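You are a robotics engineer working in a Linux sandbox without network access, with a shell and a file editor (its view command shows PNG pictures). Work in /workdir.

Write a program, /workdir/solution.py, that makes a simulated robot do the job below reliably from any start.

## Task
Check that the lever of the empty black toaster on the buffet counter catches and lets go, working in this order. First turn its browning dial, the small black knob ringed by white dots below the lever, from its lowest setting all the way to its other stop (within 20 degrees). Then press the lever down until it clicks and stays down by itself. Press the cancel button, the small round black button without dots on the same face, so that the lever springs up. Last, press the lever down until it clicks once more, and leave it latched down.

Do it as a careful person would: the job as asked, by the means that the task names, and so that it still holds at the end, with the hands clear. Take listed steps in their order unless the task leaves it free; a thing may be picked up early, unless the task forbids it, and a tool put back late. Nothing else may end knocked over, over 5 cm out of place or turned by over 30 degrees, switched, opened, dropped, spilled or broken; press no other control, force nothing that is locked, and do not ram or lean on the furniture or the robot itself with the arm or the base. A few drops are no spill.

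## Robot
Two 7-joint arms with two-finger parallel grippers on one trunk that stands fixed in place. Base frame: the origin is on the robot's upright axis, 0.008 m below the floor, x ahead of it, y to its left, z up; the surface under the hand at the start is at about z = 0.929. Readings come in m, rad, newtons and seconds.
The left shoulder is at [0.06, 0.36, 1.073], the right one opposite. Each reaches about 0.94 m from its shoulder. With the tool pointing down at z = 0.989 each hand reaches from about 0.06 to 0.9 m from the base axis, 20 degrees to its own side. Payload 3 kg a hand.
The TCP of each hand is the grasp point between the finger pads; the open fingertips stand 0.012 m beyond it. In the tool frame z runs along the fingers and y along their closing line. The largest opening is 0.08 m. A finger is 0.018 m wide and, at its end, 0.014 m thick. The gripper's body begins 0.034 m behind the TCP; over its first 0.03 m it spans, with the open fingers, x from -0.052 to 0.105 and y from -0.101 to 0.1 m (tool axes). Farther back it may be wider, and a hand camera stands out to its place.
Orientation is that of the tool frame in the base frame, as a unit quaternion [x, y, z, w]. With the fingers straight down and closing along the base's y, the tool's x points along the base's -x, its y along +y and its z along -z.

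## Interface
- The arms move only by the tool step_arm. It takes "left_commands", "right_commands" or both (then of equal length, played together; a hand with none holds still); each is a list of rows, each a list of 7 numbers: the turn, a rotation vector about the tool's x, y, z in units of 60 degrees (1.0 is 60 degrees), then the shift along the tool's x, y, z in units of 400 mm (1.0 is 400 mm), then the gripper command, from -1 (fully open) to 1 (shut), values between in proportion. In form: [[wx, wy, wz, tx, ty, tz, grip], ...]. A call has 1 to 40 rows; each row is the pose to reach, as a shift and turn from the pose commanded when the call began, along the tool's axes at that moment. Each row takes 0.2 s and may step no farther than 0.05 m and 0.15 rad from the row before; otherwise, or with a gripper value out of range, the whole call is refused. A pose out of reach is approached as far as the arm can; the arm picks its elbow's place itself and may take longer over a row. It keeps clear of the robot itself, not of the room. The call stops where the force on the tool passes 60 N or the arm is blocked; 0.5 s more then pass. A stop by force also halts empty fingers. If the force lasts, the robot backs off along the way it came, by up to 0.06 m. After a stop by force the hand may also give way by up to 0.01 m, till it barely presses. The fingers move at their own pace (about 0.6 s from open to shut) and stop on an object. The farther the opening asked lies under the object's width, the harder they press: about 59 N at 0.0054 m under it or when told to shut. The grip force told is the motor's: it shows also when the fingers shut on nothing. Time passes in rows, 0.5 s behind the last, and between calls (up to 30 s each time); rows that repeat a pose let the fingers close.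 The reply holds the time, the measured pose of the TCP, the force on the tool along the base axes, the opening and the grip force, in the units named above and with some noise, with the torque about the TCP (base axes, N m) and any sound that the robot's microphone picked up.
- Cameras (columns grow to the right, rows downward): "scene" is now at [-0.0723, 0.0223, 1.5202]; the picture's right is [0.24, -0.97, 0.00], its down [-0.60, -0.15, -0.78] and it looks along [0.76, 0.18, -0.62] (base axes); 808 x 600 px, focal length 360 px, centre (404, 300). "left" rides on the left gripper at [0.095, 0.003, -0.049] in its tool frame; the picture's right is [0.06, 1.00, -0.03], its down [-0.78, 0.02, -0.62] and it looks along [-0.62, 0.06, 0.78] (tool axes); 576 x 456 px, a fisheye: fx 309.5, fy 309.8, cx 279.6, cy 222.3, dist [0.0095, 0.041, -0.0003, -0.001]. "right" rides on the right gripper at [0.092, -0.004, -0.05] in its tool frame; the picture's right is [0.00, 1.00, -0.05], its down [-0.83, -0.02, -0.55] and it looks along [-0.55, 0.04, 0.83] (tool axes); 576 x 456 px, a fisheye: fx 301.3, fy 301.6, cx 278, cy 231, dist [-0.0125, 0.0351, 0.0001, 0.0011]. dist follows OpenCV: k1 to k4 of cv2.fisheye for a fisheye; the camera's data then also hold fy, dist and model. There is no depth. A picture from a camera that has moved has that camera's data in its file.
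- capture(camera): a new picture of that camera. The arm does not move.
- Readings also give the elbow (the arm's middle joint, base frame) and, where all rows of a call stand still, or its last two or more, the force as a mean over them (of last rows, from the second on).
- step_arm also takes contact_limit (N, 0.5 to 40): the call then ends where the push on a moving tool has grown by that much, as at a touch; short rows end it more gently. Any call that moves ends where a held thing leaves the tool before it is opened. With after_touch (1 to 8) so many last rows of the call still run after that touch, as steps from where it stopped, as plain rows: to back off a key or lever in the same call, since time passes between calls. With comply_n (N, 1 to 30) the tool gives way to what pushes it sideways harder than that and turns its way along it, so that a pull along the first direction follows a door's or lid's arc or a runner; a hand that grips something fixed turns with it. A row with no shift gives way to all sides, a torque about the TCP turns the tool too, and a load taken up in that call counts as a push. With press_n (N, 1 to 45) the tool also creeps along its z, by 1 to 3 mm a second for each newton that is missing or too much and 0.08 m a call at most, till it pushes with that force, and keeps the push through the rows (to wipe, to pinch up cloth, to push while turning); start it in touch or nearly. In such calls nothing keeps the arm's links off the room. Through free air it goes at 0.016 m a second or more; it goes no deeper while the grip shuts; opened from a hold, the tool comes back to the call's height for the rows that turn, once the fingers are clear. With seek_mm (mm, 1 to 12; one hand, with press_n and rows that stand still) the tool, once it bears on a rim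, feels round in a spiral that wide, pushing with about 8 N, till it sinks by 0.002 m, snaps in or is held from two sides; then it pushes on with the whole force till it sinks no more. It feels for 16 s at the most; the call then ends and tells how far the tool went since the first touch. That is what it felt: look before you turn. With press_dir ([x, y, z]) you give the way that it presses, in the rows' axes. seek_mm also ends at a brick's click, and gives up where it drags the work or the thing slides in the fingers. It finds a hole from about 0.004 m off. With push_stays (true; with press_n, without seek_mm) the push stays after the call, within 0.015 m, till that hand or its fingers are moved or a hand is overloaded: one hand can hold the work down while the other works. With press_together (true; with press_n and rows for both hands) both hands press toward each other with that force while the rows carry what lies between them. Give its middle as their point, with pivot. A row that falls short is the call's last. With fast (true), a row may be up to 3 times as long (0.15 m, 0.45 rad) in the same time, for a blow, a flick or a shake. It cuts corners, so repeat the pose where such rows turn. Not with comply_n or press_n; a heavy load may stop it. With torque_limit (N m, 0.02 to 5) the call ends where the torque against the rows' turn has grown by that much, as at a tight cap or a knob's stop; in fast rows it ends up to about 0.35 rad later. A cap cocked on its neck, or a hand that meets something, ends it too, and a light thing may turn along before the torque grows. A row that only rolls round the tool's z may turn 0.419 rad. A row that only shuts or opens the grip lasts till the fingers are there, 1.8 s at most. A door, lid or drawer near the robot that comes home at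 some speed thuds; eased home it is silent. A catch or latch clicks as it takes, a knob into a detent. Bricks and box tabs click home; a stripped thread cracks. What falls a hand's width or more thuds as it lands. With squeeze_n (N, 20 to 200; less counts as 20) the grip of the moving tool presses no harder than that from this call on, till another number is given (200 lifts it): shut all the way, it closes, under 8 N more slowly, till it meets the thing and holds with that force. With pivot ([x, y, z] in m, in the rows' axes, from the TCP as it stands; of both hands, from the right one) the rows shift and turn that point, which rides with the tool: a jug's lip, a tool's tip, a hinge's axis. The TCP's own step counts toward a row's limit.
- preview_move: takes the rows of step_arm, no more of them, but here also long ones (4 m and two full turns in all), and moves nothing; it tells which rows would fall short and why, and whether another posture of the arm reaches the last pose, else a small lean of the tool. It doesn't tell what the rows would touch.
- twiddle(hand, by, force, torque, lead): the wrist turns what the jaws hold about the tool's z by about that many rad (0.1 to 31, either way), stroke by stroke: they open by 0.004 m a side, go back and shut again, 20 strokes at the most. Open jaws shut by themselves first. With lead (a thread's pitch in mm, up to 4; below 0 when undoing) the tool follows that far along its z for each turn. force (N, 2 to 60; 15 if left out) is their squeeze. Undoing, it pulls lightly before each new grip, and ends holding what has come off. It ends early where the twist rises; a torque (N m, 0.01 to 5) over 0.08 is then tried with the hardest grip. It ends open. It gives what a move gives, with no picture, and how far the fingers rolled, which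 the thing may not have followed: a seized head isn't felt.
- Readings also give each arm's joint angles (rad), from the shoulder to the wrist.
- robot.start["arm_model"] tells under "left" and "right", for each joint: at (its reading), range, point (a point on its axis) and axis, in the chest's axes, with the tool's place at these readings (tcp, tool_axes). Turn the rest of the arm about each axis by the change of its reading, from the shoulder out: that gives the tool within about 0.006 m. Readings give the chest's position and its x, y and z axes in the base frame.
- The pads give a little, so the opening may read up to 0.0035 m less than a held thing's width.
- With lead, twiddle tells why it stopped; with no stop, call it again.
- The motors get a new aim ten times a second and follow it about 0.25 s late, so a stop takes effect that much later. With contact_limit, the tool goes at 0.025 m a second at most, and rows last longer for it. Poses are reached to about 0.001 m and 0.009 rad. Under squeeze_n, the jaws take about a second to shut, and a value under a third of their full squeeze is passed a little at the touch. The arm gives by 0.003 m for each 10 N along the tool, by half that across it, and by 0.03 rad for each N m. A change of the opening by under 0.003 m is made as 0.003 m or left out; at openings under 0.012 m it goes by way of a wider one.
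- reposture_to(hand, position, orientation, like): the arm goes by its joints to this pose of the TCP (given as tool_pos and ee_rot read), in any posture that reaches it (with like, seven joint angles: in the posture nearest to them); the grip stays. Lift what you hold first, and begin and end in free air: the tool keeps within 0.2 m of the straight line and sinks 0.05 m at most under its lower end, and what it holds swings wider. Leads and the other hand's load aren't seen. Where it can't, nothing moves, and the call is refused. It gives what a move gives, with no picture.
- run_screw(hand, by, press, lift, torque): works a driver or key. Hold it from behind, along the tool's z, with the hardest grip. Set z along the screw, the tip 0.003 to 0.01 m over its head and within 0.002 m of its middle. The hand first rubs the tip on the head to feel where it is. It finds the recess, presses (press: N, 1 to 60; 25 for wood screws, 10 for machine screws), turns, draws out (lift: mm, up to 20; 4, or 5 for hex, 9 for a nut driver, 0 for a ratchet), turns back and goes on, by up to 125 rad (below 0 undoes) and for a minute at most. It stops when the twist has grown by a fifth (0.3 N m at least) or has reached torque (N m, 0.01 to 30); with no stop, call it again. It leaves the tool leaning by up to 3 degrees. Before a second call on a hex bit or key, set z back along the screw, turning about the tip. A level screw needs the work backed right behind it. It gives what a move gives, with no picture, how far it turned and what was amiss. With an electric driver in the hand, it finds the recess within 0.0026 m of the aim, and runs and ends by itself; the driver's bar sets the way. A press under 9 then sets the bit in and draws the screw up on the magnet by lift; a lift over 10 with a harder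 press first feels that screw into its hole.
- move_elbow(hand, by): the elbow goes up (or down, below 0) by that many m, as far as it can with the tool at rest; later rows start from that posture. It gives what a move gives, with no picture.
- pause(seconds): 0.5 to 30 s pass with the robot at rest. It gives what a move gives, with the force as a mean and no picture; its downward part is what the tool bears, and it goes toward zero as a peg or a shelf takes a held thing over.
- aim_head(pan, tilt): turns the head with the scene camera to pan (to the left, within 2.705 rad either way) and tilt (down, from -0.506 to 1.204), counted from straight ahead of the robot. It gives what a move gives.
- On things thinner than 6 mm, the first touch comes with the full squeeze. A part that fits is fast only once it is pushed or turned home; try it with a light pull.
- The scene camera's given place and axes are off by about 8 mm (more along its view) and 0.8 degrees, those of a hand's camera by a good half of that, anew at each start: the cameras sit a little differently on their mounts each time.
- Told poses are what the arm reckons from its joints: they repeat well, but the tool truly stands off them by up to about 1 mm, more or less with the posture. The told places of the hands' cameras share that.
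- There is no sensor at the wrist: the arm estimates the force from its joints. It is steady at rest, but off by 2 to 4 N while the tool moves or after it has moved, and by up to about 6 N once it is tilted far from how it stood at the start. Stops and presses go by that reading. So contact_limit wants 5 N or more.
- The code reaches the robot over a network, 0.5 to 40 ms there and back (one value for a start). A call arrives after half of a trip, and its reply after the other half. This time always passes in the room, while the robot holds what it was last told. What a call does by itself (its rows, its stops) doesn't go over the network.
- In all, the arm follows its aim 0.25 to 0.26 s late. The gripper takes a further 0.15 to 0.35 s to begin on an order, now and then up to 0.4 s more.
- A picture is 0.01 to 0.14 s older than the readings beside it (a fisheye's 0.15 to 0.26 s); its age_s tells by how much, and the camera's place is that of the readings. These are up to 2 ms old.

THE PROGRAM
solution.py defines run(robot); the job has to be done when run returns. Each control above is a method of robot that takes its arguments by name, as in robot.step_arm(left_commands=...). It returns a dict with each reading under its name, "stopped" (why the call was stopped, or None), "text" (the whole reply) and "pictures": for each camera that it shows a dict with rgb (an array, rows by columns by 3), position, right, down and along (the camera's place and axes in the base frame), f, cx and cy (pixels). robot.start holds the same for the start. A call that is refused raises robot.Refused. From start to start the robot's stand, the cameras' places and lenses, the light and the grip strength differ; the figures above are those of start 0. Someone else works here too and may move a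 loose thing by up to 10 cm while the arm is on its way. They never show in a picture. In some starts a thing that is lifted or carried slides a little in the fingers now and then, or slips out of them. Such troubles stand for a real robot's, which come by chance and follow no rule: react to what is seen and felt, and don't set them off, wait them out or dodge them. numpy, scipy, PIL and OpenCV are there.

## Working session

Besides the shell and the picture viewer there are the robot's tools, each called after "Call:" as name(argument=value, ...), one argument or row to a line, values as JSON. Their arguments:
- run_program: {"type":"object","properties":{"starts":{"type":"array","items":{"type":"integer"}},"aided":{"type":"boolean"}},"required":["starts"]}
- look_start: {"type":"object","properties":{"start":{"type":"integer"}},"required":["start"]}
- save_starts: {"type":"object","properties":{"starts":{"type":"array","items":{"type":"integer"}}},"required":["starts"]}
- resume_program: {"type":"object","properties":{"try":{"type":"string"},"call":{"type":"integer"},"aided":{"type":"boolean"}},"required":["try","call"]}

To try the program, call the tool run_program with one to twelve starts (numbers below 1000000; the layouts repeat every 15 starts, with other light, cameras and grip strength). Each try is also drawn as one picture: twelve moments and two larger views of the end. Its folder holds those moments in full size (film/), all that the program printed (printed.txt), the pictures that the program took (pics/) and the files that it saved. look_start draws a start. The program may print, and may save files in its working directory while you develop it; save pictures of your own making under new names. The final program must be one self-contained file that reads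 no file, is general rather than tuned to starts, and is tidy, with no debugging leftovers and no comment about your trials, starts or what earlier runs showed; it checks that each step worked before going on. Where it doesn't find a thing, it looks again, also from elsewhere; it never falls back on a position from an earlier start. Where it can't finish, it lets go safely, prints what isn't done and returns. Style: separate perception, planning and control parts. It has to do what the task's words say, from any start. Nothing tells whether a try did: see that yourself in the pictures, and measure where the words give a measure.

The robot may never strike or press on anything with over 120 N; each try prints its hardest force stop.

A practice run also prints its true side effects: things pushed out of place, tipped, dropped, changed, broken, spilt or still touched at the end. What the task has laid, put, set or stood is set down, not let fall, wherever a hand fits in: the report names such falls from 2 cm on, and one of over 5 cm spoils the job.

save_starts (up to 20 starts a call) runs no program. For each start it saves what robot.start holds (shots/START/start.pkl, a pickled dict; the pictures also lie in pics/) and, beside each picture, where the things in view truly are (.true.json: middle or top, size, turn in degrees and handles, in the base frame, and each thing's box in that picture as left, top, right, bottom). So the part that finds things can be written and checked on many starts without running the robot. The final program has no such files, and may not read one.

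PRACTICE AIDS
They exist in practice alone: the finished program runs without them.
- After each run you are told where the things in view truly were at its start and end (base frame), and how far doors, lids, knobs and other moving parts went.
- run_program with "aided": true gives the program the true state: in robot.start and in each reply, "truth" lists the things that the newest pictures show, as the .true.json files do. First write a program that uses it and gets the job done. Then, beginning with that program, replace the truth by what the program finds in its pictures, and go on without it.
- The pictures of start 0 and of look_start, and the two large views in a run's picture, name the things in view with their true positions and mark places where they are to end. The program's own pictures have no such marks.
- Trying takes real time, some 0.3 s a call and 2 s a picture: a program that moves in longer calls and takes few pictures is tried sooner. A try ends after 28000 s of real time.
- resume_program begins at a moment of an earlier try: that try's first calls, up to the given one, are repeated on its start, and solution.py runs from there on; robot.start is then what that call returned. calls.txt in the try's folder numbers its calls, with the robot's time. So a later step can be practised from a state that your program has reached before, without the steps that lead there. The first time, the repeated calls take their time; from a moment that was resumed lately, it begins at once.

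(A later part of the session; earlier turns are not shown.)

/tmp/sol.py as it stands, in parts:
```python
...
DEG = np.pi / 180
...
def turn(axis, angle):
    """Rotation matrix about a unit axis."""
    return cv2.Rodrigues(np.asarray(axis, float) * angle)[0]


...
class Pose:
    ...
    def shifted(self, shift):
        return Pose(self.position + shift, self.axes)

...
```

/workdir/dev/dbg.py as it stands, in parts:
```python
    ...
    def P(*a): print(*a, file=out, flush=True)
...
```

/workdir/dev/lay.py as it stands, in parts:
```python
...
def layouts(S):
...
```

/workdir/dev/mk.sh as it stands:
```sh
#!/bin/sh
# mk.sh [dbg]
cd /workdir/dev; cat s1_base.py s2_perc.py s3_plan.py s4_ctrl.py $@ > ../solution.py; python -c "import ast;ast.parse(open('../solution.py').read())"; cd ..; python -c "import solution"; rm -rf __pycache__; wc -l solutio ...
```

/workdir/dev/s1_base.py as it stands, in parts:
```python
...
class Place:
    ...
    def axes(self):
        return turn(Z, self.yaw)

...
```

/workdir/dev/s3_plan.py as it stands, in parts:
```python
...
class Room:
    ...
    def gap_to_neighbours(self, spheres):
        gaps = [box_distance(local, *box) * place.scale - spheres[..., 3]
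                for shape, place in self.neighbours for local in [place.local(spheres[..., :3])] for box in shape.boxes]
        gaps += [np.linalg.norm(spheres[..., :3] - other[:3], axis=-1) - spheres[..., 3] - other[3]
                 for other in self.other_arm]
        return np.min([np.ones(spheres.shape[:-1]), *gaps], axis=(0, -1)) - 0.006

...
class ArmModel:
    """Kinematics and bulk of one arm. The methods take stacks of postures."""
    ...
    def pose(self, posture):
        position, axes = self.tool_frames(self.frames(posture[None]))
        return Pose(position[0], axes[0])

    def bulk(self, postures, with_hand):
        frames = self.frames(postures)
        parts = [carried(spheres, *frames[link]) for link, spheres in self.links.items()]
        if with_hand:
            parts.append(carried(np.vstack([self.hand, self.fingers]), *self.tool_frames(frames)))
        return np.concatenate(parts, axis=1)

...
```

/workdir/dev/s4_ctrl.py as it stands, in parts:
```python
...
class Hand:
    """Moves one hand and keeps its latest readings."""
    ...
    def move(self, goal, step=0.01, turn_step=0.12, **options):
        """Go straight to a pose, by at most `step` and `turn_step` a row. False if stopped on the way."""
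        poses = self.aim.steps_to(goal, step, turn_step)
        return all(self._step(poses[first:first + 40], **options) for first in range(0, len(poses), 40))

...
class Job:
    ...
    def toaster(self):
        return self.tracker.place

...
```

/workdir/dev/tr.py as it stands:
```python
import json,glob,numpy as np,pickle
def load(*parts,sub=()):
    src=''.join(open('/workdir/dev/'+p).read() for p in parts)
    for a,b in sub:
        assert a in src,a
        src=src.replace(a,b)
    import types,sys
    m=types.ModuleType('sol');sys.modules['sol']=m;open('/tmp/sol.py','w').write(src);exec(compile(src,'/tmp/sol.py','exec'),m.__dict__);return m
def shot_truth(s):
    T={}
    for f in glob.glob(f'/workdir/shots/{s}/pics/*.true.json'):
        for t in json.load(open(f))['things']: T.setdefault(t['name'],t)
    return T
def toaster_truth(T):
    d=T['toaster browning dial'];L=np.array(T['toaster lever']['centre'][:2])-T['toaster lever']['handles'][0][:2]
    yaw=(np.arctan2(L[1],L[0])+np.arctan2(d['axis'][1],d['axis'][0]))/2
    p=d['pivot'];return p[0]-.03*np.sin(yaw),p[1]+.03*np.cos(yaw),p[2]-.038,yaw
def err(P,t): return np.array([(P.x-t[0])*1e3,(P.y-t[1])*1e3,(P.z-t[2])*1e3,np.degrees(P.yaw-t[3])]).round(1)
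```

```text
truly, parts that move: toaster browning dial turns from 0 (shut) to 250 (open) degrees: 0 at the start, 0 to 250 on the way, 250 at the end; toaster lever slides from 0 (shut) to 76 (open) mm: -0 at the start, -0 to 75.6 on the way, 75.4 at the end; toaster cancel button slides from 0 (shut) to 2 (open) mm: -0 at the start, -0 to 1.8 on the way, -0 at the end; microwave door turns from 0 (shut) to 100 (open) degrees: 0 at the start, 0 to 0 on the way, 0 at the end; microwave turntable turns from 0 (shut) to 90 (open) degrees: 0 at the start, 0 to 0 on the way, 0 at the end; microwave time dial turns from 0 (shut) to 330 (open) degrees: 0 at the start, 0 to 0 on the way, 0 at the end; stirrer drawer slides from 0 (shut) to 380 (open) mm: 0 at the start, 0 to 0 on the way, 0 at the end
Done: the dial is at its stop, and the lever latched, let go and latched again.

start 39: the program ran to its end; ended at 250 s after 151 calls; force stops 0; side effects: none; picture: runs/025_start39/film.png
truly, at the start (base frame, m): toaster browning dial middle [0.632, 0.075, 0.967], turned to 0.0 degrees (shut 0.0, open 250.0); toaster lever middle [0.745, 0.065, 1.055], slid to -0.0 (shut 0.0, open 0.076); breakfast plate middle [0.806, -0.218, 1.252], turned -50.0 degrees; breakfast plate middle [0.807, -0.218, 1.245], turned -56.0 degrees; breakfast plate middle [0.806, -0.218, 1.239], turned -54.0 degrees; breakfast plate middle [0.806, -0.218, 1.232], turned -51.0 degrees; microwave door middle [0.615, -0.319, 1.082], turned to 0.0 degrees (shut 0.0, open 100.0); butter bin middle [0.752, 0.577, 1.189], turned 5.0 degrees; jam portion middle [0.539, 0.479, 0.957], turned 5.0 degrees; jam bin middle [0.56, 0.559, 1.005], turned 5.0 degrees; wire bin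 rack middle [0.689, 0.571, 1.029], turned -85.0 degrees; jam portion middle [0.594, 0.485, 0.956], turned 7.0 degrees; jam portion middle [0.534, 0.53, 0.957], turned 4.0 degrees; toaster middle [0.774, 0.054, 1.024], turned -110.0 degrees; tea caddy middle [0.688, 0.283, 0.989], turned -98.0 degrees; tea sachet middle [0.653, 0.322, 0.943], turned -98.0 degrees
truly, at the end (base frame, m): toaster browning dial middle [0.614, 0.041, 0.967], turned to 250.0 degrees (shut 0.0, open 250.0); toaster lever middle [0.727, 0.047, 0.98], slid to 0.0754 (shut 0.0, open 0.076); toaster cancel button middle [0.63, 0.099, 0.967], slid to -0.0 (shut 0.0, open 0.002); tea sachet middle [0.644, 0.254, 0.943], turned -99.0 degrees; tea caddy middle [0.688, 0.283, 0.989], turned -98.0 degrees; wire tea rack middle [0.687, 0.283, 1.039], turned -98.0 degrees; tea sachet middle [0.653, 0.322, 0.943], turned -98.0 degrees; stirrer drawer middle [0.579, 0.144, 0.766], slid to 0.0 (shut 0.0, open 0.38); toaster middle [0.757, 0.04, 1.024], turned -102.0 degrees; tea sachet middle [0.722, 0.244, 0.943], turned -98.0 degrees; tea sachet middle [0.732, 0.312, 0.943], turned -97.0 degrees; jam portion middle [0.539, 0.479, 0.957], turned 5.0 degrees
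truly, parts that move: toaster browning dial turns from 0 (shut) to 250 (open) degrees: 0 at the start, 0 to 250 on the way, 250 at the end; toaster lever slides from 0 (shut) to 76 (open) mm: -0 at the start, -0 to 75.4 on the way, 75.4 at the end; microwave door turns from 0 (shut) to 100 (open) degrees: 0 at the start, 0 to 0 on the way, 0 at the end; microwave time dial turns from 0 (shut) to 330 (open) degrees: 0 at the start, 0 to 0 on the way, 0 at the end; stirrer drawer slides from 0 (shut) to 380 (open) mm: 0 at the start, 0 to 0 on the way, 0 at the end; toaster cancel button slides from 0 (shut) to 2 (open) mm: -0 at the start, -0 to 1.6 on the way, -0 at the end; microwave turntable turns from 0 (shut) to 90 (open) degrees: 0 at the start, 0 to 0 on the way, 0 at the end
Done: the dial is at its stop, and the lever latched, let go and latched again.

start 40: the program ran to its end; ended at 277 s after 162 calls; force stops 0; side effects: none; picture: runs/025_start40/film.png
truly, at the start (base frame, m): toaster browning dial middle [0.676, -0.016, 0.967], turned to 0.0 degrees (shut 0.0, open 250.0); toaster lever middle [0.752, 0.069, 1.055], slid to -0.0 (shut 0.0, open 0.076); breakfast plate middle [0.752, -0.191, 1.252], turned -74.0 degrees; breakfast plate middle [0.753, -0.192, 1.245], turned -80.0 degrees; breakfast plate middle [0.753, -0.192, 1.238], turned -78.0 degrees; breakfast plate middle [0.753, -0.192, 1.232], turned -75.0 degrees; microwave door middle [0.612, -0.295, 1.082], turned to 0.0 degrees (shut 0.0, open 100.0); dispenser napkin middle [0.767, -0.436, 1.318], its own corners [[0.706, -0.367, 1.318], [0.715, -0.505, 1.319], [0.823, -0.504, 1.319], [0.814, -0.365, 1.32]], 100% lying open; napkin dispenser middle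 [0.767, -0.433, 1.308], turned -85.0 degrees; wrapped napkin refill middle [0.767, -0.433, 1.278], turned -85.0 degrees; dispenser napkin middle [0.771, -0.435, 1.317], its own corners [[0.71, -0.366, 1.317], [0.719, -0.505, 1.317], [0.827, -0.503, 1.319], [0.818, -0.365, 1.317]], 100% lying open; wrapped napkin bundle middle [0.767, -0.433, 1.413], turned -85.0 degrees
truly, at the end (base frame, m): toaster browning dial middle [0.649, 0.003, 0.967], turned to 250.0 degrees (shut 0.0, open 250.0); toaster lever middle [0.726, 0.086, 0.98], slid to 0.0754 (shut 0.0, open 0.076); toaster cancel button middle [0.62, 0.056, 0.967], slid to -0.0 (shut 0.0, open 0.002); microwave door middle [0.612, -0.295, 1.082], turned to 0.0 degrees (shut 0.0, open 100.0); breakfast plate middle [0.753, -0.192, 1.232], turned -75.0 degrees; breakfast plate middle [0.753, -0.192, 1.238], turned -78.0 degrees; breakfast plate middle [0.753, -0.192, 1.245], turned -80.0 degrees; breakfast plate middle [0.752, -0.191, 1.252], turned -74.0 degrees; toaster middle [0.752, 0.103, 1.024], turned -58.0 degrees; microwave turntable middle [0.793, -0.287, 0.977], turned to 0.0 degrees (shut 0.0, open 90.0); microwave time dial middle [0.609, -0.546, 1.088], turned to 0.0 degrees (shut 0.0, open 330.0); stirrer drawer middle [0.578, 0.168, 0.766], slid to 0.0 (shut 0.0, open 0.38)
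truly, parts that move: toaster browning dial turns from 0 (shut) to 250 (open) degrees: 0 at the start, 0 to 250 on the way, 250 at the end; toaster lever slides from 0 (shut) to 76 (open) mm: -0 at the start, -0 to 75.4 on the way, 75.4 at the end; microwave door turns from 0 (shut) to 100 (open) degrees: 0 at the start, 0 to 0 on the way, 0 at the end; microwave time dial turns from 0 (shut) to 330 (open) degrees: 0 at the start, 0 to 0 on the way, 0 at the end; toaster cancel button slides from 0 (shut) to 2 (open) mm: -0 at the start, -0 to 1.7 on the way, -0 at the end; microwave turntable turns from 0 (shut) to 90 (open) degrees: 0 at the start, 0 to 0 on the way, 0 at the end; stirrer drawer slides from 0 (shut) to 380 (open) mm: 0 at the start, 0 to 0 on the way, 0 at the end; microwave stop button slides from 0 (shut) to 2 (open) mm: -0 at the start, -0 to -0 on the way, -0 at the end
Done: the dial is at its stop, and the lever latched, let go and latched again.

start 41: the program ran to its end; ended at 245 s after 149 calls; force stops 0; side effects: none; picture: runs/025_start41/film.png
truly, at the start (base frame, m): toaster browning dial middle [0.657, -0.063, 0.963], turned to 0.0 degrees (shut 0.0, open 250.0); toaster lever middle [0.756, -0.008, 1.051], slid to -0.0 (shut 0.0, open 0.076); toaster cancel button middle [0.646, -0.004, 0.963], slid to -0.0 (shut 0.0, open 0.002); breakfast plate middle [0.72, -0.265, 1.247], turned -115.0 degrees; breakfast plate middle [0.72, -0.267, 1.241], turned -121.0 degrees; breakfast plate middle [0.72, -0.266, 1.234], turned -119.0 degrees; breakfast plate middle [0.72, -0.266, 1.228], turned -116.0 degrees; microwave door middle [0.555, -0.349, 1.078], turned to 0.0 degrees (shut 0.0, open 100.0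); dispenser napkin middle [0.684, -0.513, 1.305], its own corners [[0.636, -0.435, 1.305], [0.622, -0.573, 1.305], [0.729, -0.589, 1.306], [0.743, -0.452, 1.306]], 100% lying open; napkin dispenser middle [0.685, -0.51, 1.296], turned -94.0 degrees; wrapped napkin refill middle [0.685, -0.51, 1.269], turned -94.0 degrees; dispenser napkin middle [0.688, -0.513, 1.304], its own corners [[0.64, -0.435, 1.304], [0.626, -0.574, 1.304], [0.733, -0.59, 1.305], [0.747, -0.452, 1.304]], 100% lying open; wrapped napkin bundle middle [0.685, -0.51, 1.395], turned -94.0 degrees; microwave time dial middle [0.51, -0.596, 1.084], turned to 0.0 degrees (shut 0.0, open 330.0); microwave turntable middle [0.734, -0.371, 0.973], turned to 0.0 degrees (shut 0.0, open 90.0); tea caddy middle [0.664, 0.209, 0.985], turned -57.0 degrees
truly, at the end (base frame, m): toaster browning dial middle [0.63, -0.032, 0.963], turned to 249.9 degrees (shut 0.0, open 250.0); toaster lever middle [0.735, 0.01, 0.976], slid to 0.0754 (shut 0.0, open 0.076); toaster cancel button middle [0.627, 0.028, 0.963], slid to -0.0 (shut 0.0, open 0.002); tea sachet middle [0.648, 0.159, 0.94], turned -58.0 degrees; tea sachet middle [0.612, 0.215, 0.94], turned -57.0 degrees; tea caddy middle [0.664, 0.209, 0.985], turned -57.0 degrees; wire tea rack middle [0.663, 0.209, 1.042], turned -57.0 degrees; toaster middle [0.766, 0.013, 1.02], turned -84.0 degrees; microwave door middle [0.555, -0.349, 1.078], turned to 0.0 degrees (shut 0.0, open 100.0); stirrer drawer middle [0.598, 0.113, 0.762], slid to 0.0 (shut 0.0, open 0.38); tea sachet middle [0.716, 0.203, 0.94], turned -58.0 degrees; tea sachet middle [0.681, 0.26, 0.94], turned -57.0 degrees; breakfast plate middle [0.72, -0.266, 1.228], turned -116.0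 degrees; breakfast plate middle [0.72, -0.266, 1.234], turned -119.0 degrees; breakfast plate middle [0.72, -0.267, 1.241], turned -121.0 degrees; breakfast plate middle [0.72, -0.265, 1.247], turned -115.0 degrees
truly, parts that move: toaster browning dial turns from 0 (shut) to 250 (open) degrees: 0 at the start, 0 to 250 on the way, 249.9 at the end; toaster lever slides from 0 (shut) to 76 (open) mm: -0 at the start, -0 to 75.4 on the way, 75.4 at the end; toaster cancel button slides from 0 (shut) to 2 (open) mm: -0 at the start, -0 to 2 on the way, -0 at the end; microwave door turns from 0 (shut) to 100 (open) degrees: 0 at the start, 0 to 0 on the way, 0 at the end; microwave time dial turns from 0 (shut) to 330 (open) degrees: 0 at the start, 0 to 0 on the way, 0 at the end; microwave turntable turns from 0 (shut) to 90 (open) degrees: 0 at the start, 0 to 0 on the way, 0 at the end; microwave stop button slides from 0 (shut) to 2 (open) mm: -0 at the start, -0 to -0 on the way, -0 at the end; stirrer drawer slides from 0 (shut) to 380 (open) mm: 0 at the start, 0 to 0 on the way, 0 at the end
Done: the dial is at its stop, and the lever latched, let go and latched again.

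start 42: the program ran to its end; ended at 234 s after 149 calls; force stops 0; side effects: none; picture: runs/025_start42/film.png
truly, at the start (base frame, m): toaster browning dial middle [0.651, -0.085, 0.949], turned to 0.0 degrees (shut 0.0, open 250.0); toaster lever middle [0.74, -0.015, 1.037], slid to -0.0 (shut 0.0, open 0.076); toaster cancel button middle [0.631, -0.028, 0.949], slid to -0.0 (shut 0.0, open 0.002); napkin dispenser middle [0.713, -0.524, 1.283], turned -91.0 degrees; dispenser napkin middle [0.712, -0.527, 1.293], its own corners [[0.66, -0.452, 1.293], [0.654, -0.591, 1.293], [0.761, -0.601, 1.294], [0.768, -0.463, 1.294]], 100% lying open; breakfast plate middle [0.814, -0.303, 1.233], turned -135.0 degrees; dispenser napkin middle [0.716, -0.527, 1.292], its own corners [[0.664, -0.452, 1.292], [0.658, -0.591, 1.292], [0.765, -0.601, 1.293], [0.772, -0.463, 1.292]], 100% lying open; breakfast plate middle [0.813, -0.304, 1.227], turned -141.0 degrees; wrapped napkin refill middle [0.713, -0.524, 1.255], turned -91.0 degrees; wrapped napkin bundle middle [0.713, -0.524, 1.382], turned -91.0 degrees; microwave door middle [0.575, -0.37, 1.064], turned to 0.0 degrees (shut 0.0, open 100.0); breakfast plate middle [0.813, -0.304, 1.22], turned -139.0 degrees; breakfast plate middle [0.813, -0.304, 1.213], turned -136.0 degrees; microwave time dial middle [0.543, -0.619, 1.07], turned to 0.0 degrees (shut 0.0, open 330.0); microwave turntable middle [0.755, -0.383, 0.959], turned to 0.0 degrees (shut 0.0, open 90.0)
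truly, at the end (base frame, m): toaster browning dial middle [0.611, -0.028, 0.949], turned to 250.0 degrees (shut 0.0, open 250.0); toaster lever middle [0.715, 0.016, 0.961], slid to 0.0754 (shut 0.0, open 0.076); toaster cancel button middle [0.606, 0.032, 0.949], slid to -0.0 (shut 0.0, open 0.002); microwave door middle [0.575, -0.37, 1.064], turned to 0.0 degrees (shut 0.0, open 100.0); toaster middle [0.746, 0.021, 1.006], turned -82.0 degrees; microwave time dial middle [0.543, -0.619, 1.07], turned to 0.0 degrees (shut 0.0, open 330.0); stirrer drawer middle [0.594, 0.094, 0.747], slid to 0.0 (shut 0.0, open 0.38); wrapped napkin bundle middle [0.713, -0.524, 1.382], turned -91.0 degrees; dispenser napkin middle [0.712, -0.527, 1.293], its own corners [[0.66, -0.452, 1.293], [0.654, -0.591, 1.293], [0.761, -0.601, 1.294], [0.768, -0.463, 1.294]], 100% lying open; napkin dispenser middle [0.713, -0.524, 1.283], turned -91.0 degrees; dispenser napkin middle [0.716, -0.527, 1.292], its own corners [[0.664, -0.452, 1.292], [0.658, -0.591, 1.292], [0.765, -0.601, 1.293], [0.772, -0.463, 1.292]], 100% lying open; wrapped napkin refill middle [0.713, -0.524, 1.255], turned -91.0 degrees
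truly, parts that move: toaster browning dial turns from 0 (shut) to 250 (open) degrees: 0 at the start, 0 to 250 on the way, 250 at the end; toaster lever slides from 0 (shut) to 76 (open) mm: -0 at the start, -0 to 76 on the way, 75.4 at the end; toaster cancel button slides from 0 (shut) to 2 (open) mm: -0 at the start, -0 to 2 on the way, -0 at the end; microwave door turns from 0 (shut) to 100 (open) degrees: 0 at the start, 0 to 0 on the way, 0 at the end; microwave time dial turns from 0 (shut) to 330 (open) degrees: 0 at the start, 0 to 0 on the way, 0 at the end; microwave turntable turns from 0 (shut) to 90 (open) degrees: 0 at the start, 0 to 0 on the way, 0 at the end; stirrer drawer slides from 0 (shut) to 380 (open) mm: 0 at the start, 0 to 0 on the way, 0 at the end
Done: the dial is at its stop, and the lever latched, let go and latched again.

start 43: the program ran to its end; ended at 320 s after 180 calls; force stops 0; side effects: none; picture: runs/025_start43/film.png
truly, at the start (base frame, m): toaster browning dial middle [0.66, 0.141, 0.954], turned to 0.0 degrees (shut 0.0, open 250.0); toaster lever middle [0.755, 0.08, 1.042], slid to -0.0 (shut 0.0, open 0.076); breakfast plate middle [0.762, -0.217, 1.239], turned -100.0 degrees; breakfast plate middle [0.763, -0.218, 1.232], turned -106.0 degrees; breakfast plate middle [0.762, -0.218, 1.226], turned -104.0 degrees; breakfast plate middle [0.762, -0.218, 1.219], turned -101.0 degrees; microwave door middle [0.617, -0.323, 1.07], turned to 0.0 degrees (shut 0.0, open 100.0); butter bin middle [0.77, 0.57, 1.161], turned 4.0 degrees; tea caddy middle [0.688, 0.311, 0.976], turned -85.0 degrees; wire tea rack middle [0.688, 0.311, 1.026], turned -85.0 degrees; tea sachet middle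 [0.644, 0.342, 0.93], turned -86.0 degrees; jam portion middle [0.563, 0.484, 0.942], turned 4.0 degrees; tea sachet middle [0.649, 0.273, 0.93], turned -85.0 degrees; wire bin rack middle [0.71, 0.565, 1.011], turned -86.0 degrees; toaster middle [0.776, 0.057, 1.011], turned -138.0 degrees; jam portion middle [0.619, 0.489, 0.942], turned 6.0 degrees
truly, at the end (base frame, m): toaster browning dial middle [0.636, 0.122, 0.954], turned to 250.0 degrees (shut 0.0, open 250.0); toaster lever middle [0.74, 0.077, 0.967], slid to 0.0754 (shut 0.0, open 0.076); toaster cancel button middle [0.676, 0.166, 0.954], slid to -0.0 (shut 0.0, open 0.002); tea caddy middle [0.688, 0.311, 0.976], turned -85.0 degrees; wire tea rack middle [0.688, 0.311, 1.026], turned -85.0 degrees; tea sachet middle [0.733, 0.28, 0.93], turned -85.0 degrees; tea sachet middle [0.728, 0.349, 0.93], turned -86.0 degrees; jam bin middle [0.586, 0.556, 0.985], turned 4.0 degrees; toaster middle [0.764, 0.057, 1.011], turned -129.0 degrees; wire bin rack middle [0.71, 0.565, 1.011], turned -86.0 degrees; stirrer drawer middle [0.591, 0.14, 0.753], slid to 0.0 (shut 0.0, open 0.38); butter bin middle [0.77, 0.57, 1.161], turned 4.0 degrees; microwave time dial middle [0.61, -0.574, 1.075], turned to 0.0 degrees (shut 0.0, open 330.0)
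truly, parts that move: toaster browning dial turns from 0 (shut) to 250 (open) degrees: 0 at the start, 0 to 250 on the way, 250 at the end; toaster lever slides from 0 (shut) to 76 (open) mm: -0 at the start, -0 to 75.4 on the way, 75.4 at the end; microwave door turns from 0 (shut) to 100 (open) degrees: 0 at the start, 0 to 0 on the way, 0 at the end; microwave time dial turns from 0 (shut) to 330 (open) degrees: 0 at the start, 0 to 0 on the way, 0 at the end; stirrer drawer slides from 0 (shut) to 380 (open) mm: 0 at the start, 0 to 0 on the way, 0 at the end; toaster cancel button slides from 0 (shut) to 2 (open) mm: -0 at the start, -0 to 2 on the way, -0 at the end; microwave turntable turns from 0 (shut) to 90 (open) degrees: 0 at the start, 0 to 0 on the way, 0 at the end
Done: the dial is at its stop, and the lever latched, let go and latched again.
```

```bash
cd /workdir; python dev/rep.py 025; grep -n -B8 -A6 "contact_limit': 35" runs/025_start35/o.txt | sed -E 's/mnt.*//; s/q \[[^]]*\]//' | cut -c1-210
```

```text
30 D3/0.0 (-4,100)0.00 ^ (0,0)2.09 D251/250.0 ^ (0,0)2.08 v v pop ^ ^ (0,-90)2.08 ^ (0,0)0.30 v | F13 sc0.10 [0.3 1.1 0.2 0.8]
31 D0/0.0 (0,0)0.00 D248/250.0 ^ (0,0)0.00 v v pop ^ ^ (0,0)0.03 v | F7 sc0.11 [0.6 0.7 0.2 0.3]
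32 D1/0.0 (-12,10)0.00 ^ (0,0)0.57 D248/250.0 ^ (0,0)0.58 v v pop ^ ^ (0,0)0.60 v | F10 sc0.11 [0.4 1.2 0.2 0.4]
34 D2/0.0 (0,0)0.00 D251/250.0 ^ (0,0)0.00 v v pop ^ ^ (0,0)0.01 v | F9 sc0.09 [1.1 0.7 0.4 0.4]
35 D0/0.0 (-26,40)0.00 ^ (0,0)1.43 D250/250.0 ^ (0,0)1.44 v v pop ^ ^ (12,-30)1.43 ^ (-2,-40)1.17 ^ (0,-40)1.28 ^ STOP ^ (0,0)0.81 v | F13 sc0.09 [8.1 5.2 2.5 0.7]
36 D2/0.0 (-2,10)0.00 ^ (0,0)0.25 D248/249.9 ^ (0,0)0.22 v v pop ^ ^ (0,0)0.23 v | F16 sc0.10 [2.6 0.7 0.2 0.5]
37 D0/0.0 (0,0)0.00 D134/137.6 (0,0)0.00 D248/250.0 ^ (0,0)0.00 v v pop ^ ^ (0,0)0.01 v | F5 sc0.09 [1.2 0.6 0.5 0.4]
39 D1/0.0 (8,10)0.00 ^ STOP (0,0)0.41 D250/250.0 ^ (0,0)0.42 v v pop ^ ^ (0,0)0.43 v | F10 sc0.12 [1.9 0.8 0.1 0.6]
40 D0/0.0 (-8,110)0.00 ^ (0,0)2.35 D254/250.0 ^ (0,0)2.34 v v pop ^ ^ (0,-100)2.32 ^ (0,0)0.59 v | F12 sc0.10 [2.9 0.5 0.3 0.7]
41 D0/0.0 (-8,20)0.00 ^ (0,0)0.47 D252/249.9 ^ (0,0)0.49 v v pop ^ ^ (0,0)0.50 v | F19 sc0.08 [0.9 0.5 0.3 0.2]
42 D2/0.0 (-14,10)0.00 ^ (0,0)0.67 D248/250.0 ^ (0,0)0.66 v v pop ^ ^ (0,0)0.65 v | F14 sc0.10 [0.9 0.7 1.2 0.4]
43 D1/0.0 (38,10)0.00 ^ (0,0)1.76 D248/250.0 ^ (0,0)1.77 v v pop ^ ^ (-32,0)1.78 ^ (0,0)0.30 v | F11 sc0.11 [1.  1.  0.2 0.4]
221-   repo l 287.9  [ 535.5  177.8 1034.3] F [ 0.4  1.1 -0.4] M [-0.1  -0.12 -0.03] 0.034   
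222-   paus l 288.9  [ 535.4  177.9 1034.3] F [ 0.6  1.2 -0.5] M [-0.1  -0.13 -0.04] 0.034   
223-LOOK 20 True 8 err [-1.36 -0.31  0.06 -0.58] at [629.28 234.03 928.06  23.75] 
224-SEE lever_is_down False -0.0
225-   repo l 290.3  [ 560.1  194.8 1031.2] F [ 0.2 -1.1 -1.5] M [-0.15 -0.3  -0.03] 0.034   
226-   repo l 291.7  [ 583.8  213.6 1027.6] F [ 0.4 -0.2 -0.3] M [-0.22 -0.25 -0.01] 0.034   
227-   step l 294.0 {'squeeze_n': 20} [ 583.8  213.6 1027.5] F [ 0.5 -0.2 -0.3] M [-0.22 -0.26  0.  ] 0.0   
228-   step l 295.8 {'contact_limit': 7} [ 611.9  226.5 1020.9] F [-0.2 -0.3 -1.9] M [-0.18 -0.36  0.03] 0.0   
229:   step l 297.9 {'contact_limit': 35} [ 635.4  236.4 1021.5] F [ 1.1  0.8 -0.1] M [-0.2  -0.22 -0.05] 0.0  stopped in row 5 (left hand): the force on the tool changed by as much as was asked; the commanded 
230-   step l 299.2  [ 606.8  224.1 1027.8] F [ 2.   1.1 -2.6] M [-0.11 -0.41 -0.03] 0.0   
231-EXPECT [629.28 234.03 928.06  23.75]
232-   repo l 300.4  [ 546.2  223.6 1058. ] F [ 1.2 -0.7 -1.8] M [ 0.02 -0.38  0.03] 0.0   
233-   repo l 302.2  [ 509.2  254.7 1244.4] F [ 1.9  0.9 -2. ] M [ 0.04 -0.15  0.01] 0.0   
234-   repo l 304.0  [ 368.9  233.9 1357.8] F [-0.5  0.7 -1.6] M [-0.22 -0.03 -0.06] 0.0   
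235-   repo l 305.6  [ 429.1  234.  1327.7] F [-2.1 -0.4 -0.6] M [-0.01 -0.16  0.07] 0.0   
```

```bash
cd /workdir; grep -n -B2 -A1 "contact_limit': 35" runs/024_start20/o.txt runs/025_start35/o.txt runs/025_start40/o.txt runs/025_start30/o.txt -h | cut -c1-420; grep NEIGH runs/025_start35/o.txt runs/024_start20/o.txt; grep -E "^LOOK" runs/025_start35/o.txt | tail -12 | cut -c1-90; echo; grep -B4 -A5 stopped runs/025_start39/o.txt | sed -E 's/mnt.*//' | cut -c1-380;  ls runs/025_start35/film
```

```text
227-   step l 306.3 {'squeeze_n': 20} [ 576.9  211.4 1026.4] F [ 1.2  0.5 -1.8] M [ 0.08 -0.43  0.13] 0.0 q [-0.23 -0.06  0.72  2.52 -1.98  0.98  0.27]  
228-   step l 308.1 {'contact_limit': 7} [ 605.   224.4 1019.4] F [-0.6 -1.1 -0.1] M [-0.16 -0.25  0.21] 0.0 q [-0.25  0.03  0.69  2.46 -2.05  0.99  0.27]  
229:   step l 310.9 {'contact_limit': 35} [ 655.3  245.  1021.8] F [-8.3 -2.9  4.1] M [-0.1  -0.44  0.02] 0.0 q [-0.28  0.15  0.64  2.33 -2.15  0.98  0.24]  
230-EXPECT [667.93 252.01 926.92  23.82]
--
227-   step l 294.0 {'squeeze_n': 20} [ 583.8  213.6 1027.5] F [ 0.5 -0.2 -0.3] M [-0.22 -0.26  0.  ] 0.0 q [ 0.58 -0.03 -0.1   2.5  -2.    1.    0.26]  
228-   step l 295.8 {'contact_limit': 7} [ 611.9  226.5 1020.9] F [-0.2 -0.3 -1.9] M [-0.18 -0.36  0.03] 0.0 q [ 0.55  0.04 -0.12  2.44 -2.05  0.96  0.28]  
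229:   step l 297.9 {'contact_limit': 35} [ 635.4  236.4 1021.5] F [ 1.1  0.8 -0.1] M [-0.2  -0.22 -0.05] 0.0 q [ 0.52  0.08 -0.14  2.38 -2.09  0.93  0.28] stopped in row 5 (left hand): the force on the tool changed by as much as was asked; the commanded pose now lies on the row's line, as far along as the tool got 
230-   step l 299.2  [ 606.8  224.1 1027.8] F [ 2.   1.1 -2.6] M [-0.11 -0.41 -0.03] 0.0 q [ 0.55  0.01 -0.11  2.45 -2.04  0.97  0.27]  
--
172-   step l 244.9 {'squeeze_n': 20} [ 502.3  -34.  1028.5] F [ 0.6 -0.4 -2.2] M [ 0.02 -0.19 -0.04] 0.0 q [ 0.9   0.3   0.17  2.07 -1.46  1.46  0.1 ]  
173-   step l 246.7 {'contact_limit': 7} [ 529.7  -18.3 1021.4] F [ 2.2  0.5 -0.1] M [-0.09  0.09 -0.09] 0.0 q [ 0.86  0.32  0.14  2.07 -1.5   1.41  0.1 ]  
174:   step l 251.5 {'contact_limit': 35} [ 620.5   30.5 1023.9] F [-8.4 -2.1  4.7] M [ 0.03  0.   -0.4 ] 0.0 q [ 0.74  0.36  0.05  2.   -1.63  1.25  0.08]  
175-EXPECT [633.13  39.17 928.82  29.28]
--
170-   step l 256.1 {'squeeze_n': 20} [ 656.7  304.1 1027.7] F [ 2.4  0.9 -1.3] M [-0.37 -0.05  0.25] 0.0 q [ 2.15 -0.15 -1.95  2.39 -2.38  0.88  0.29]  
171-   step l 257.9 {'contact_limit': 7} [ 686.1  314.8 1021. ] F [ 1.9  1.  -1.8] M [-0.36 -0.03  0.1 ] 0.0 q [ 2.19 -0.31 -2.    2.31 -2.44  0.93  0.2 ]  
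172:   step l 262.4 {'contact_limit': 35} [ 776.1  345.5 1022. ] F [-6.6 -0.4  2.3] M [-0.5  -0.11 -0.08] 0.0 q [ 2.3  -0.59 -2.13  2.01 -2.53  0.9   0.02]  
173-EXPECT [788.46 351.58 928.03  19.76]
runs/025_start35/o.txt:NEIGH [602.82 107.21 930.58] 1 1.00 score 0.130
runs/025_start35/o.txt:NEIGH [673.67 494.58 930.58] 25 1.02 score 0.148
runs/025_start35/o.txt:NEIGH [599.51 110.17 928.19] 3 1.00 score 0.096
runs/025_start35/o.txt:NEIGH [671.98 498.68 928.19] 26 1.02 score 0.110
runs/025_start35/o.txt:NEIGH [603.86 108.59 930.41] 1 1.00 score 0.149
runs/025_start35/o.txt:NEIGH [679.31 506.08 930.41] 24 1.04 score 0.170
runs/025_start35/o.txt:NEIGH [597.89 109.25 927.81] 0 1.00 score 0.087
runs/025_start35/o.txt:NEIGH [672.39 502.2  927.81] 25 1.03 score 0.116
runs/024_start20/o.txt:NEIGH [603.01 108.49 926.67] 1 1.00 score 0.148
runs/024_start20/o.txt:NEIGH [673.1  502.11 926.67] 25 1.03 score 0.155
runs/024_start20/o.txt:NEIGH [599.14 110.21 926.84] 4 0.99 score 0.108
runs/024_start20/o.txt:NEIGH [674.83 502.38 926.84] 24 1.03 score 0.128
LOOK 18 True 8 err [-1.29 -0.64  0.12 -0.16] at [636.46 227.28 928.12  26.05] mnt [ 1.62 -
LOOK 19 True 8 err [-1.75 -0.57  0.11 -0.41] at [628.89 233.77 928.11  23.92] mnt [ 1.63 -
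LOOK 20 True 8 err [-1.36 -0.31  0.06 -0.58] at [629.28 234.03 928.06  23.75] mnt [ 1.75 -
LOOK 21 True 44 err [-8.12 -5.21  2.47 -0.44] at [649.   236.89 930.47  24.97] mnt [ 0.04 
LOOK 22 True 34 err [-3.46 -2.77  1.77 -0.63] at [653.66 239.32 929.77  24.78] mnt [0.59 0
LOOK 23 True 41 err [-2.34 -0.68  2.41 -0.36] at [654.79 241.42 930.41  25.05] mnt [1.84 0
LOOK 24 True 8 err [-2.18 -1.06  0.13 -0.38] at [654.95 241.04 928.13  25.03] mnt [ 1.15 -
LOOK 25 True 8 err [-1.81 -1.04 -0.33 -0.63] at [655.32 241.06 927.67  24.78] mnt [ 2.36 -
LOOK 26 True 8 err [-1.84 -0.86 -0.21 -0.58] at [655.29 241.24 927.79  24.82] mnt [ 2.03 -
LOOK 27 True 8 err [-1.84 -0.83 -0.19 -0.61] at [655.29 241.27 927.81  24.8 ] mnt [ 2.08 -
LOOK 28 True 8 err [-1.72 -0.72 -0.23 -0.67] at [655.4  241.38 927.77  24.74] mnt [ 2.11 -
LOOK 29 True 8 err [-1.99 -0.78 -0.22 -0.5 ] at [655.14 241.31 927.78  24.91] mnt [ 2.11 -

   step r 113.3 {'contact_limit': 30} [ 613.5   82.7 1092.8] F [-1.3 -2.6 -7.4] M [-0.19 -0.02  1.1 ] 0.0109 q [ 1.16  0.44 -0.28  1.8  -1.64  1.22  0.67]  
EXPECT [631.35  77.26 929.03 -14.21]
   step r 114.9 {'contact_limit': 30} [ 608.6   72.7 1091.8] F [-1.2 -2.3 -8. ] M [-0.2  -0.05  0.8 ] 0.0168 q [ 1.16  0.41 -0.28  1.84 -1.64  1.22  0.69]  
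EXPECT [626.84  69.   929.03 -12.21]
   step r 116.0  [ 606.9   74.  1086.7] F [-3.5 -1.2  0.6] M [-0.24 -0.13  0.61] 0.0112 q [ 1.17  0.43 -0.28  1.84 -1.65  1.24  0.7 ] stopped in row 1 (right hand): the held thing left the tool; the commanded pose is now the measured one 
   step r 116.9 {'squeeze_n': 20} [ 607.2   74.3 1088.2] F [-1.7 -1.   0.1] M [-0.1  -0.04  0.59] 0.0343 q [ 1.17  0.42 -0.28  1.84 -1.64  1.23  0.69]  
   step r 118.2  [ 576.9   85.3 1089.8] F [-1.9 -1.1  0.3] M [-0.07  0.06  0.61] 0.0343 q [ 1.2   0.39 -0.26  1.87 -1.62  1.29  0.69]  
EXPECT [626.84  69.   929.03 -12.21]
   repo r 120.1  [ 503.4   92.9 1073.2] F [ 0.  -2.4  0.4] M [-0.01  0.02  0.64] 0.0343 q [ 1.28  0.31 -0.2   2.04 -1.63  1.37 -0.01]  
   repo r 121.7  [ 432.4   90.6 1062.1] F [-1.3 -2.6 -0.7] M [ 0.01 -0.04  0.76] 0.0343 q [ 1.35  0.23 -0.14  2.2  -1.66  1.46 -0.71]  
00_0s.png
01_14s.png
02_44s.png
03_61s.png
04_101s.png
05_127s.png
06_153s.png
07_191s.png
08_225s.png
09_265s.png
10_313s.png
11_398s.png
```

```bash
cd /workdir/dev; cat lay.py; cat e1.py | head -40; grep -n "" ../runs/025_start35/calls.txt | sed -n 172,182p; cat > g1.py <<'E'
from lay import *
np.set_printoptions(precision=1,suppress=True,linewidth=160)
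S=load('s1_base.py','s2_perc.py','s3_plan.py');L=layouts(S)
r=L[5];st=pickle.load(open('../shots/5/start.pkl','rb'));arm=S.ArmModel(st,'left')
print([(s.name,p) for s,p in r.neighbours])
for q in ([0.52,0.08,-0.14,2.38,-2.09,0.93,0.28],[-0.28,0.15,0.64,2.33,-2.15,0.98,0.24]):
    q=np.array(q);B=arm.bulk(q[None],True)[0];P=arm.pose(q);print(P.position*1e3,P.axes.T*10)
    g=np.array([r.gap_to_neighbours(b[None])+.006 for b in B])
    for i in np.argsort(g)[:6]: print(i,len(B),'%.1f'%(g[i]*1e3),B[i]*1e3,(B[i,:3]-P.position)@P.axes*1e3)
    z=B[:,2]-B[:,3]-r.toaster.z
    for i in np.argsort(z)[:3]: print('low',i,'%.1f'%(z[i]*1e3),B[i]*1e3)
E
python g1.py
```

```text
from tr import *
def layouts(S):
    F=pickle.load(open('/workdir/dev/fits.pkl','rb'));out={}
    for s in range(15):
        T=shot_truth(s);
        if s in F:
            log=pickle.load(open(f'/workdir/runs/009_start{s}/log.pkl','rb'))
            for r in log:
                for t in r['truth']: T.setdefault(t['name'],t)
        t=toaster_truth(T)
        if s in F: m,k=[S.Place(f[0],f[1],t[2],f[3],f[4]) for f in F[s][1:]]
        else:
            md=T['microwave door'];v=np.array(md['centre'][:2])-md['pivot'][:2];m=S.Place(*md['pivot'][:2],t[2],np.arctan2(v[1],v[0])+np.pi/2-.08)
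            rk=T.get('wire tea rack',T.get('tea caddy'));k=S.Place(*rk['centre'][:2],t[2],np.radians(rk['yaw']+90),1.05) if rk else S.Place(t[0],t[1]+.28,t[2],0)
        out[s]=S.Room(S.Place(*t),((S.MICROWAVE,m),(S.RACK,k)))
    return out

def run(robot):
    np.set_printoptions(precision=1, suppress=True)
    robot.start['pictures'] = robot.capture(camera='left')['pictures']; h = Hand(robot, 'left'); h.asked_opening = .034
    far = h.pose.position[0] > .75
    t0, ang, pull = (Place(.8067, .3385, .9271, 21.9 * DEG), -12 * DEG, .02) if far else (Place(.7132, .1977, .9268, 39.5 * DEG), -26 * DEG, .05)
    F0 = np.array(h.reading['left_force']); g = h.aim; loc = t0.local(g.position); T = {}
    def show(pl):
        T.update({t['name']: t for t in h.reading['truth']}); L = T['toaster lever']; v = np.array(L['centre']) - L['handles'][0]
        print('%.1f' % (pl.yaw / DEG), 'true %.1f' % np.degrees(np.arctan2(v[1], v[0])), (np.array(L['handles'][0]) - h.pose.position) * 1e3, L['centre'][2], L['now'], (h.reading['left_force'] - F0) @ pl.axes, h.opening, h.reading['stopped'] or '', h.heard)
    h.move(g.shifted(.003 * Z)); h.grip(0); show(t0)
    for dz in (.005, .007): h.move(g.shifted(dz * Z)); show(t0)
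    P = led(t0, ang, pull)
    for pl in P[1:] + P[-2::-1]:
        h.move(Pose(pl.world(loc) + .007 * Z, g.axes), contact_limit=30); show(pl)
    h.move(g.shifted(.002 * Z)); show(t0); h.grip(.034); show(t0)
172:172 278.8 s step_arm
173:173 280.8 s reposture_to
174:174 282.5 s reposture_to
175:175 283.5 s pause
176:176 283.5 s capture
177:177 287.9 s reposture_to
178:178 288.9 s pause
179:179 288.9 s capture
180:180 290.3 s reposture_to
181:181 291.7 s reposture_to
182:182 294.0 s step_arm
[('microwave', Place(x=np.float64(0.5973628879617279), y=np.float64(0.10212930135047142), z=0.9279999999999999, yaw=np.float64(0.010878594394817608), scale=np.float64(0.9963638672136784))), ('wire rack', Place(x=np.float64(0.6743874075895079), y=np.float64(0.5030888474952544), z=0.9279999999999999, yaw=np.float64(0.43794302135113666), scale=np.float64(1.0534384497352463)))]
[ 634.8  236.6 1021.2] [[-1.8  7.5  6.3]
 [ 4.  -5.3  7.5]
 [ 9.   3.9 -2.1]]
59 101 36.3 [ 588.1  156.7 1102.4   19. ] [ -0.  84. -90.]
58 101 41.4 [ 601.5  162.6 1099.3   19. ] [ -0.  84. -75.]
65 101 43.5 [ 589.1  174.1 1082.    29. ] [ -0.  60. -78.]
57 101 47.2 [ 614.9  168.5 1096.2   19. ] [  0.  84. -60.]
35 101 50.6 [ 631.1  164.1 1095.1   11. ] [ -7.  92. -47.]
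34 101 56.4 [ 626.7  169.8 1087.    11. ] [ -7.   81.2 -47. ]
low 18 18.8 [556.8 261.6 957.8  11. ]
low 54 23.9 [547.1 257.5 970.9  19. ]
low 19 26.9 [561.2 255.8 965.9  11. ]
[ 656.9  244.1 1022.1] [[-1.9  7.5  6.3]
 [ 4.  -5.3  7.5]
 [ 9.   3.9 -2. ]]
59 101 43.3 [ 609.6  164.5 1103.3   19. ] [  0.  84. -90.]
58 101 49.0 [ 623.1  170.4 1100.2   19. ] [  0.  84. -75.]
65 101 50.6 [ 610.8  181.9 1082.8   29. ] [  0.  60. -78.]
57 101 54.8 [ 636.5  176.3 1097.2   19. ] [  0.  84. -60.]
79 101 57.3 [ 531.3  189.1 1050.2   52. ] [   0.    0. -140.]
35 101 58.2 [ 652.7  171.9 1096.2   11. ] [ -7.  92. -47.]
low 18 19.0 [579.4 268.8 958.   11. ]
low 54 24.1 [569.6 264.8 971.1  19. ]
low 55 27.1 [556.1 258.9 974.1  19. ]
```

```bash
cd /workdir/dev; sed -n 182,186p ../runs/025_start35/calls.txt; cat > e1.py <<'E'

def run(robot):
    np.set_printoptions(precision=1, suppress=True)
    robot.start['pictures'] = robot.capture(camera='left')['pictures']; h = Hand(robot, 'left'); h.asked_opening = 0
    A = turn(Z, 23.75 * DEG); F0 = np.array(h.reading['left_force']); g = h.aim; T = {}
    def show():
        r = robot.capture(camera='left')
        T.update({t['name']: t for t in r['truth']}); L = T['toaster lever']; v = np.array(L['centre']) - L['handles'][0]
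        print((h.pose.position - g.position) @ A * 1e3, 'yaw %.1f' % np.degrees(np.arctan2(v[1], v[0])), (np.array(L['handles'][0]) - g.position) @ A * 1e3, L['centre'][2], 'F', (h.reading['left_force'] - F0) @ A, (h.reading['stopped'] or '')[:20], h.heard)
    show()
    for d in (.012, .02, .026, .03, .034, .038, .042, .048):
        ok = h.move(g.shifted(d * A[:, 0]), contact_limit=30); show()
        if not ok: break
    robot.capture(camera='scene')
E
./mk.sh e1.py
```

```text
182 294.0 s step_arm
183 295.8 s step_arm
184 297.9 s step_arm
185 299.2 s step_arm
186 300.4 s reposture_to
1259 solution.py
```

Call:
resume_program(
  try="025_start35",
  call=183,
  aided=true,
)

```text
start 35: the program ran to its end; ended at 303 s after 20 calls; force stops 0; side effects: toaster is still touched; picture: runs/026_start35/film.png
truly, at the start (base frame, m): toaster browning dial middle [0.728, 0.171, 0.966], turned to 0.0 degrees (shut 0.0, open 250.0); toaster lever middle [0.793, 0.264, 1.054], slid to -0.0 (shut 0.0, open 0.076); microwave door middle [0.616, -0.083, 1.081], turned to 0.0 degrees (shut 0.0, open 100.0); dispenser napkin middle [0.759, -0.236, 1.317], its own corners [[0.704, -0.162, 1.317], [0.702, -0.301, 1.318], [0.81, -0.308, 1.318], [0.812, -0.169, 1.319]], 100% lying open; napkin dispenser middle [0.759, -0.233, 1.307], turned -89.0 degrees; wrapped napkin refill middle [0.759, -0.233, 1.277], turned -89.0 degrees; dispenser napkin middle [0.763, -0.236, 1.316], its own corners [[0.708, -0.162, 1.316], [0.706, -0.301, 1.316], [0.814, -0.308, 1.318], [0.816, -0.169, 1.316]], 100% lying open; wrapped napkin bundle middle [0.759, -0.233, 1.413], turned -89.0 degrees; microwave time dial middle [0.593, -0.333, 1.087], turned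 to -0.0 degrees (shut 0.0, open 330.0); breakfast plate middle [0.839, 0.017, 1.25], turned -141.0 degrees; breakfast plate middle [0.839, 0.016, 1.244], turned -147.0 degrees; breakfast plate middle [0.838, 0.016, 1.237], turned -145.0 degrees; breakfast plate middle [0.839, 0.016, 1.23], turned -142.0 degrees; microwave stop button middle [0.602, -0.311, 0.978], slid to -0.0 (shut 0.0, open 0.002); tea sachet middle [0.652, 0.451, 0.943], turned -66.0 degrees
truly, at the end (base frame, m): toaster browning dial middle [0.676, 0.218, 0.966], turned to 250.0 degrees (shut 0.0, open 250.0); toaster lever middle [0.763, 0.292, 1.054], slid to -0.0 (shut 0.0, open 0.076); toaster cancel button middle [0.654, 0.274, 0.966], slid to -0.0 (shut 0.0, open 0.002); toaster middle [0.791, 0.305, 1.023], turned -65.0 degrees; tea caddy middle [0.674, 0.5, 0.988], turned -65.0 degrees; wire tea rack middle [0.674, 0.5, 1.044], turned -65.0 degrees; stirrer drawer middle [0.619, 0.381, 0.764], slid to 0.0 (shut 0.0, open 0.38); microwave door middle [0.616, -0.083, 1.081], turned to 0.0 degrees (shut 0.0, open 100.0); breakfast plate middle [0.839, 0.016, 1.23], turned -142.0 degrees; breakfast plate middle [0.838, 0.016, 1.237], turned -145.0 degrees; breakfast plate middle [0.839, 0.016, 1.244], turned -147.0 degrees; microwave turntable middle [0.797, -0.09, 0.976], turned to 0.0 degrees (shut 0.0, open 90.0); breakfast plate middle [0.839, 0.017, 1.25], turned -141.0 degrees
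truly, parts that move: toaster browning dial turns from 0 (shut) to 250 (open) degrees: 0 at the start, 0 to 250 on the way, 250 at the end; toaster lever slides from 0 (shut) to 76 (open) mm: -0 at the start, -0 to 75.4 on the way, -0 at the end; microwave door turns from 0 (shut) to 100 (open) degrees: 0 at the start, 0 to 0 on the way, 0 at the end; microwave time dial turns from 0 (shut) to 330 (open) degrees: -0 at the start, -0 to -0 on the way, -0 at the end; microwave stop button slides from 0 (shut) to 2 (open) mm: -0 at the start, -0 to -0 on the way, -0 at the end; microwave turntable turns from 0 (shut) to 90 (open) degrees: 0 at the start, 0 to 0 on the way, 0 at the end; stirrer drawer slides from 0 (shut) to 380 (open) mm: 0 at the start, 0 to 0 on the way, 0 at the end; microwave start button slides from 0 (shut) to 2 (open) mm: -0 at the start, -0 to -0 on the way, -0 at the end
[0. 0. 0.] yaw 24.4 [ 5.1 -0.6 70.2] 1.054 F [0. 0. 0.]  
[ 8.5 -1.7  0.8] yaw 24.4 [10.1 -1.7 70.2] 1.054 F [-8.5  0.3  3.7]  
[15.5 -1.8  1.4] yaw 24.8 [17.3 -2.7 70.2] 1.054 F [-8.6 -0.8  4.7]  
[22.6 -1.   1.8] yaw 24.8 [24.  -2.4 70.2] 1.054 F [-12.3   1.6   6.7]  
[25.7 -1.   1.9] yaw 24.8 [27.1 -2.7 70.2] 1.054 F [-9.   0.5  4.1]  
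[30.3 -1.1  1.8] yaw 24.8 [31.6 -2.4 70.2] 1.054 F [-9.3  1.8  5. ]  
[34.  -1.2  1.6] yaw 24.8 [35.7 -3.1 70.2] 1.054 F [-8.7  0.6  5.6]  
[36.8 -1.3  1.6] yaw 24.8 [37.9 -3.  70.2] 1.054 F [-11.2   1.8   5.3]  
[43.9 -1.6  1.7] yaw 24.8 [45.5 -3.1 70.2] 1.054 F [-7.8 -0.1  3.1]
```

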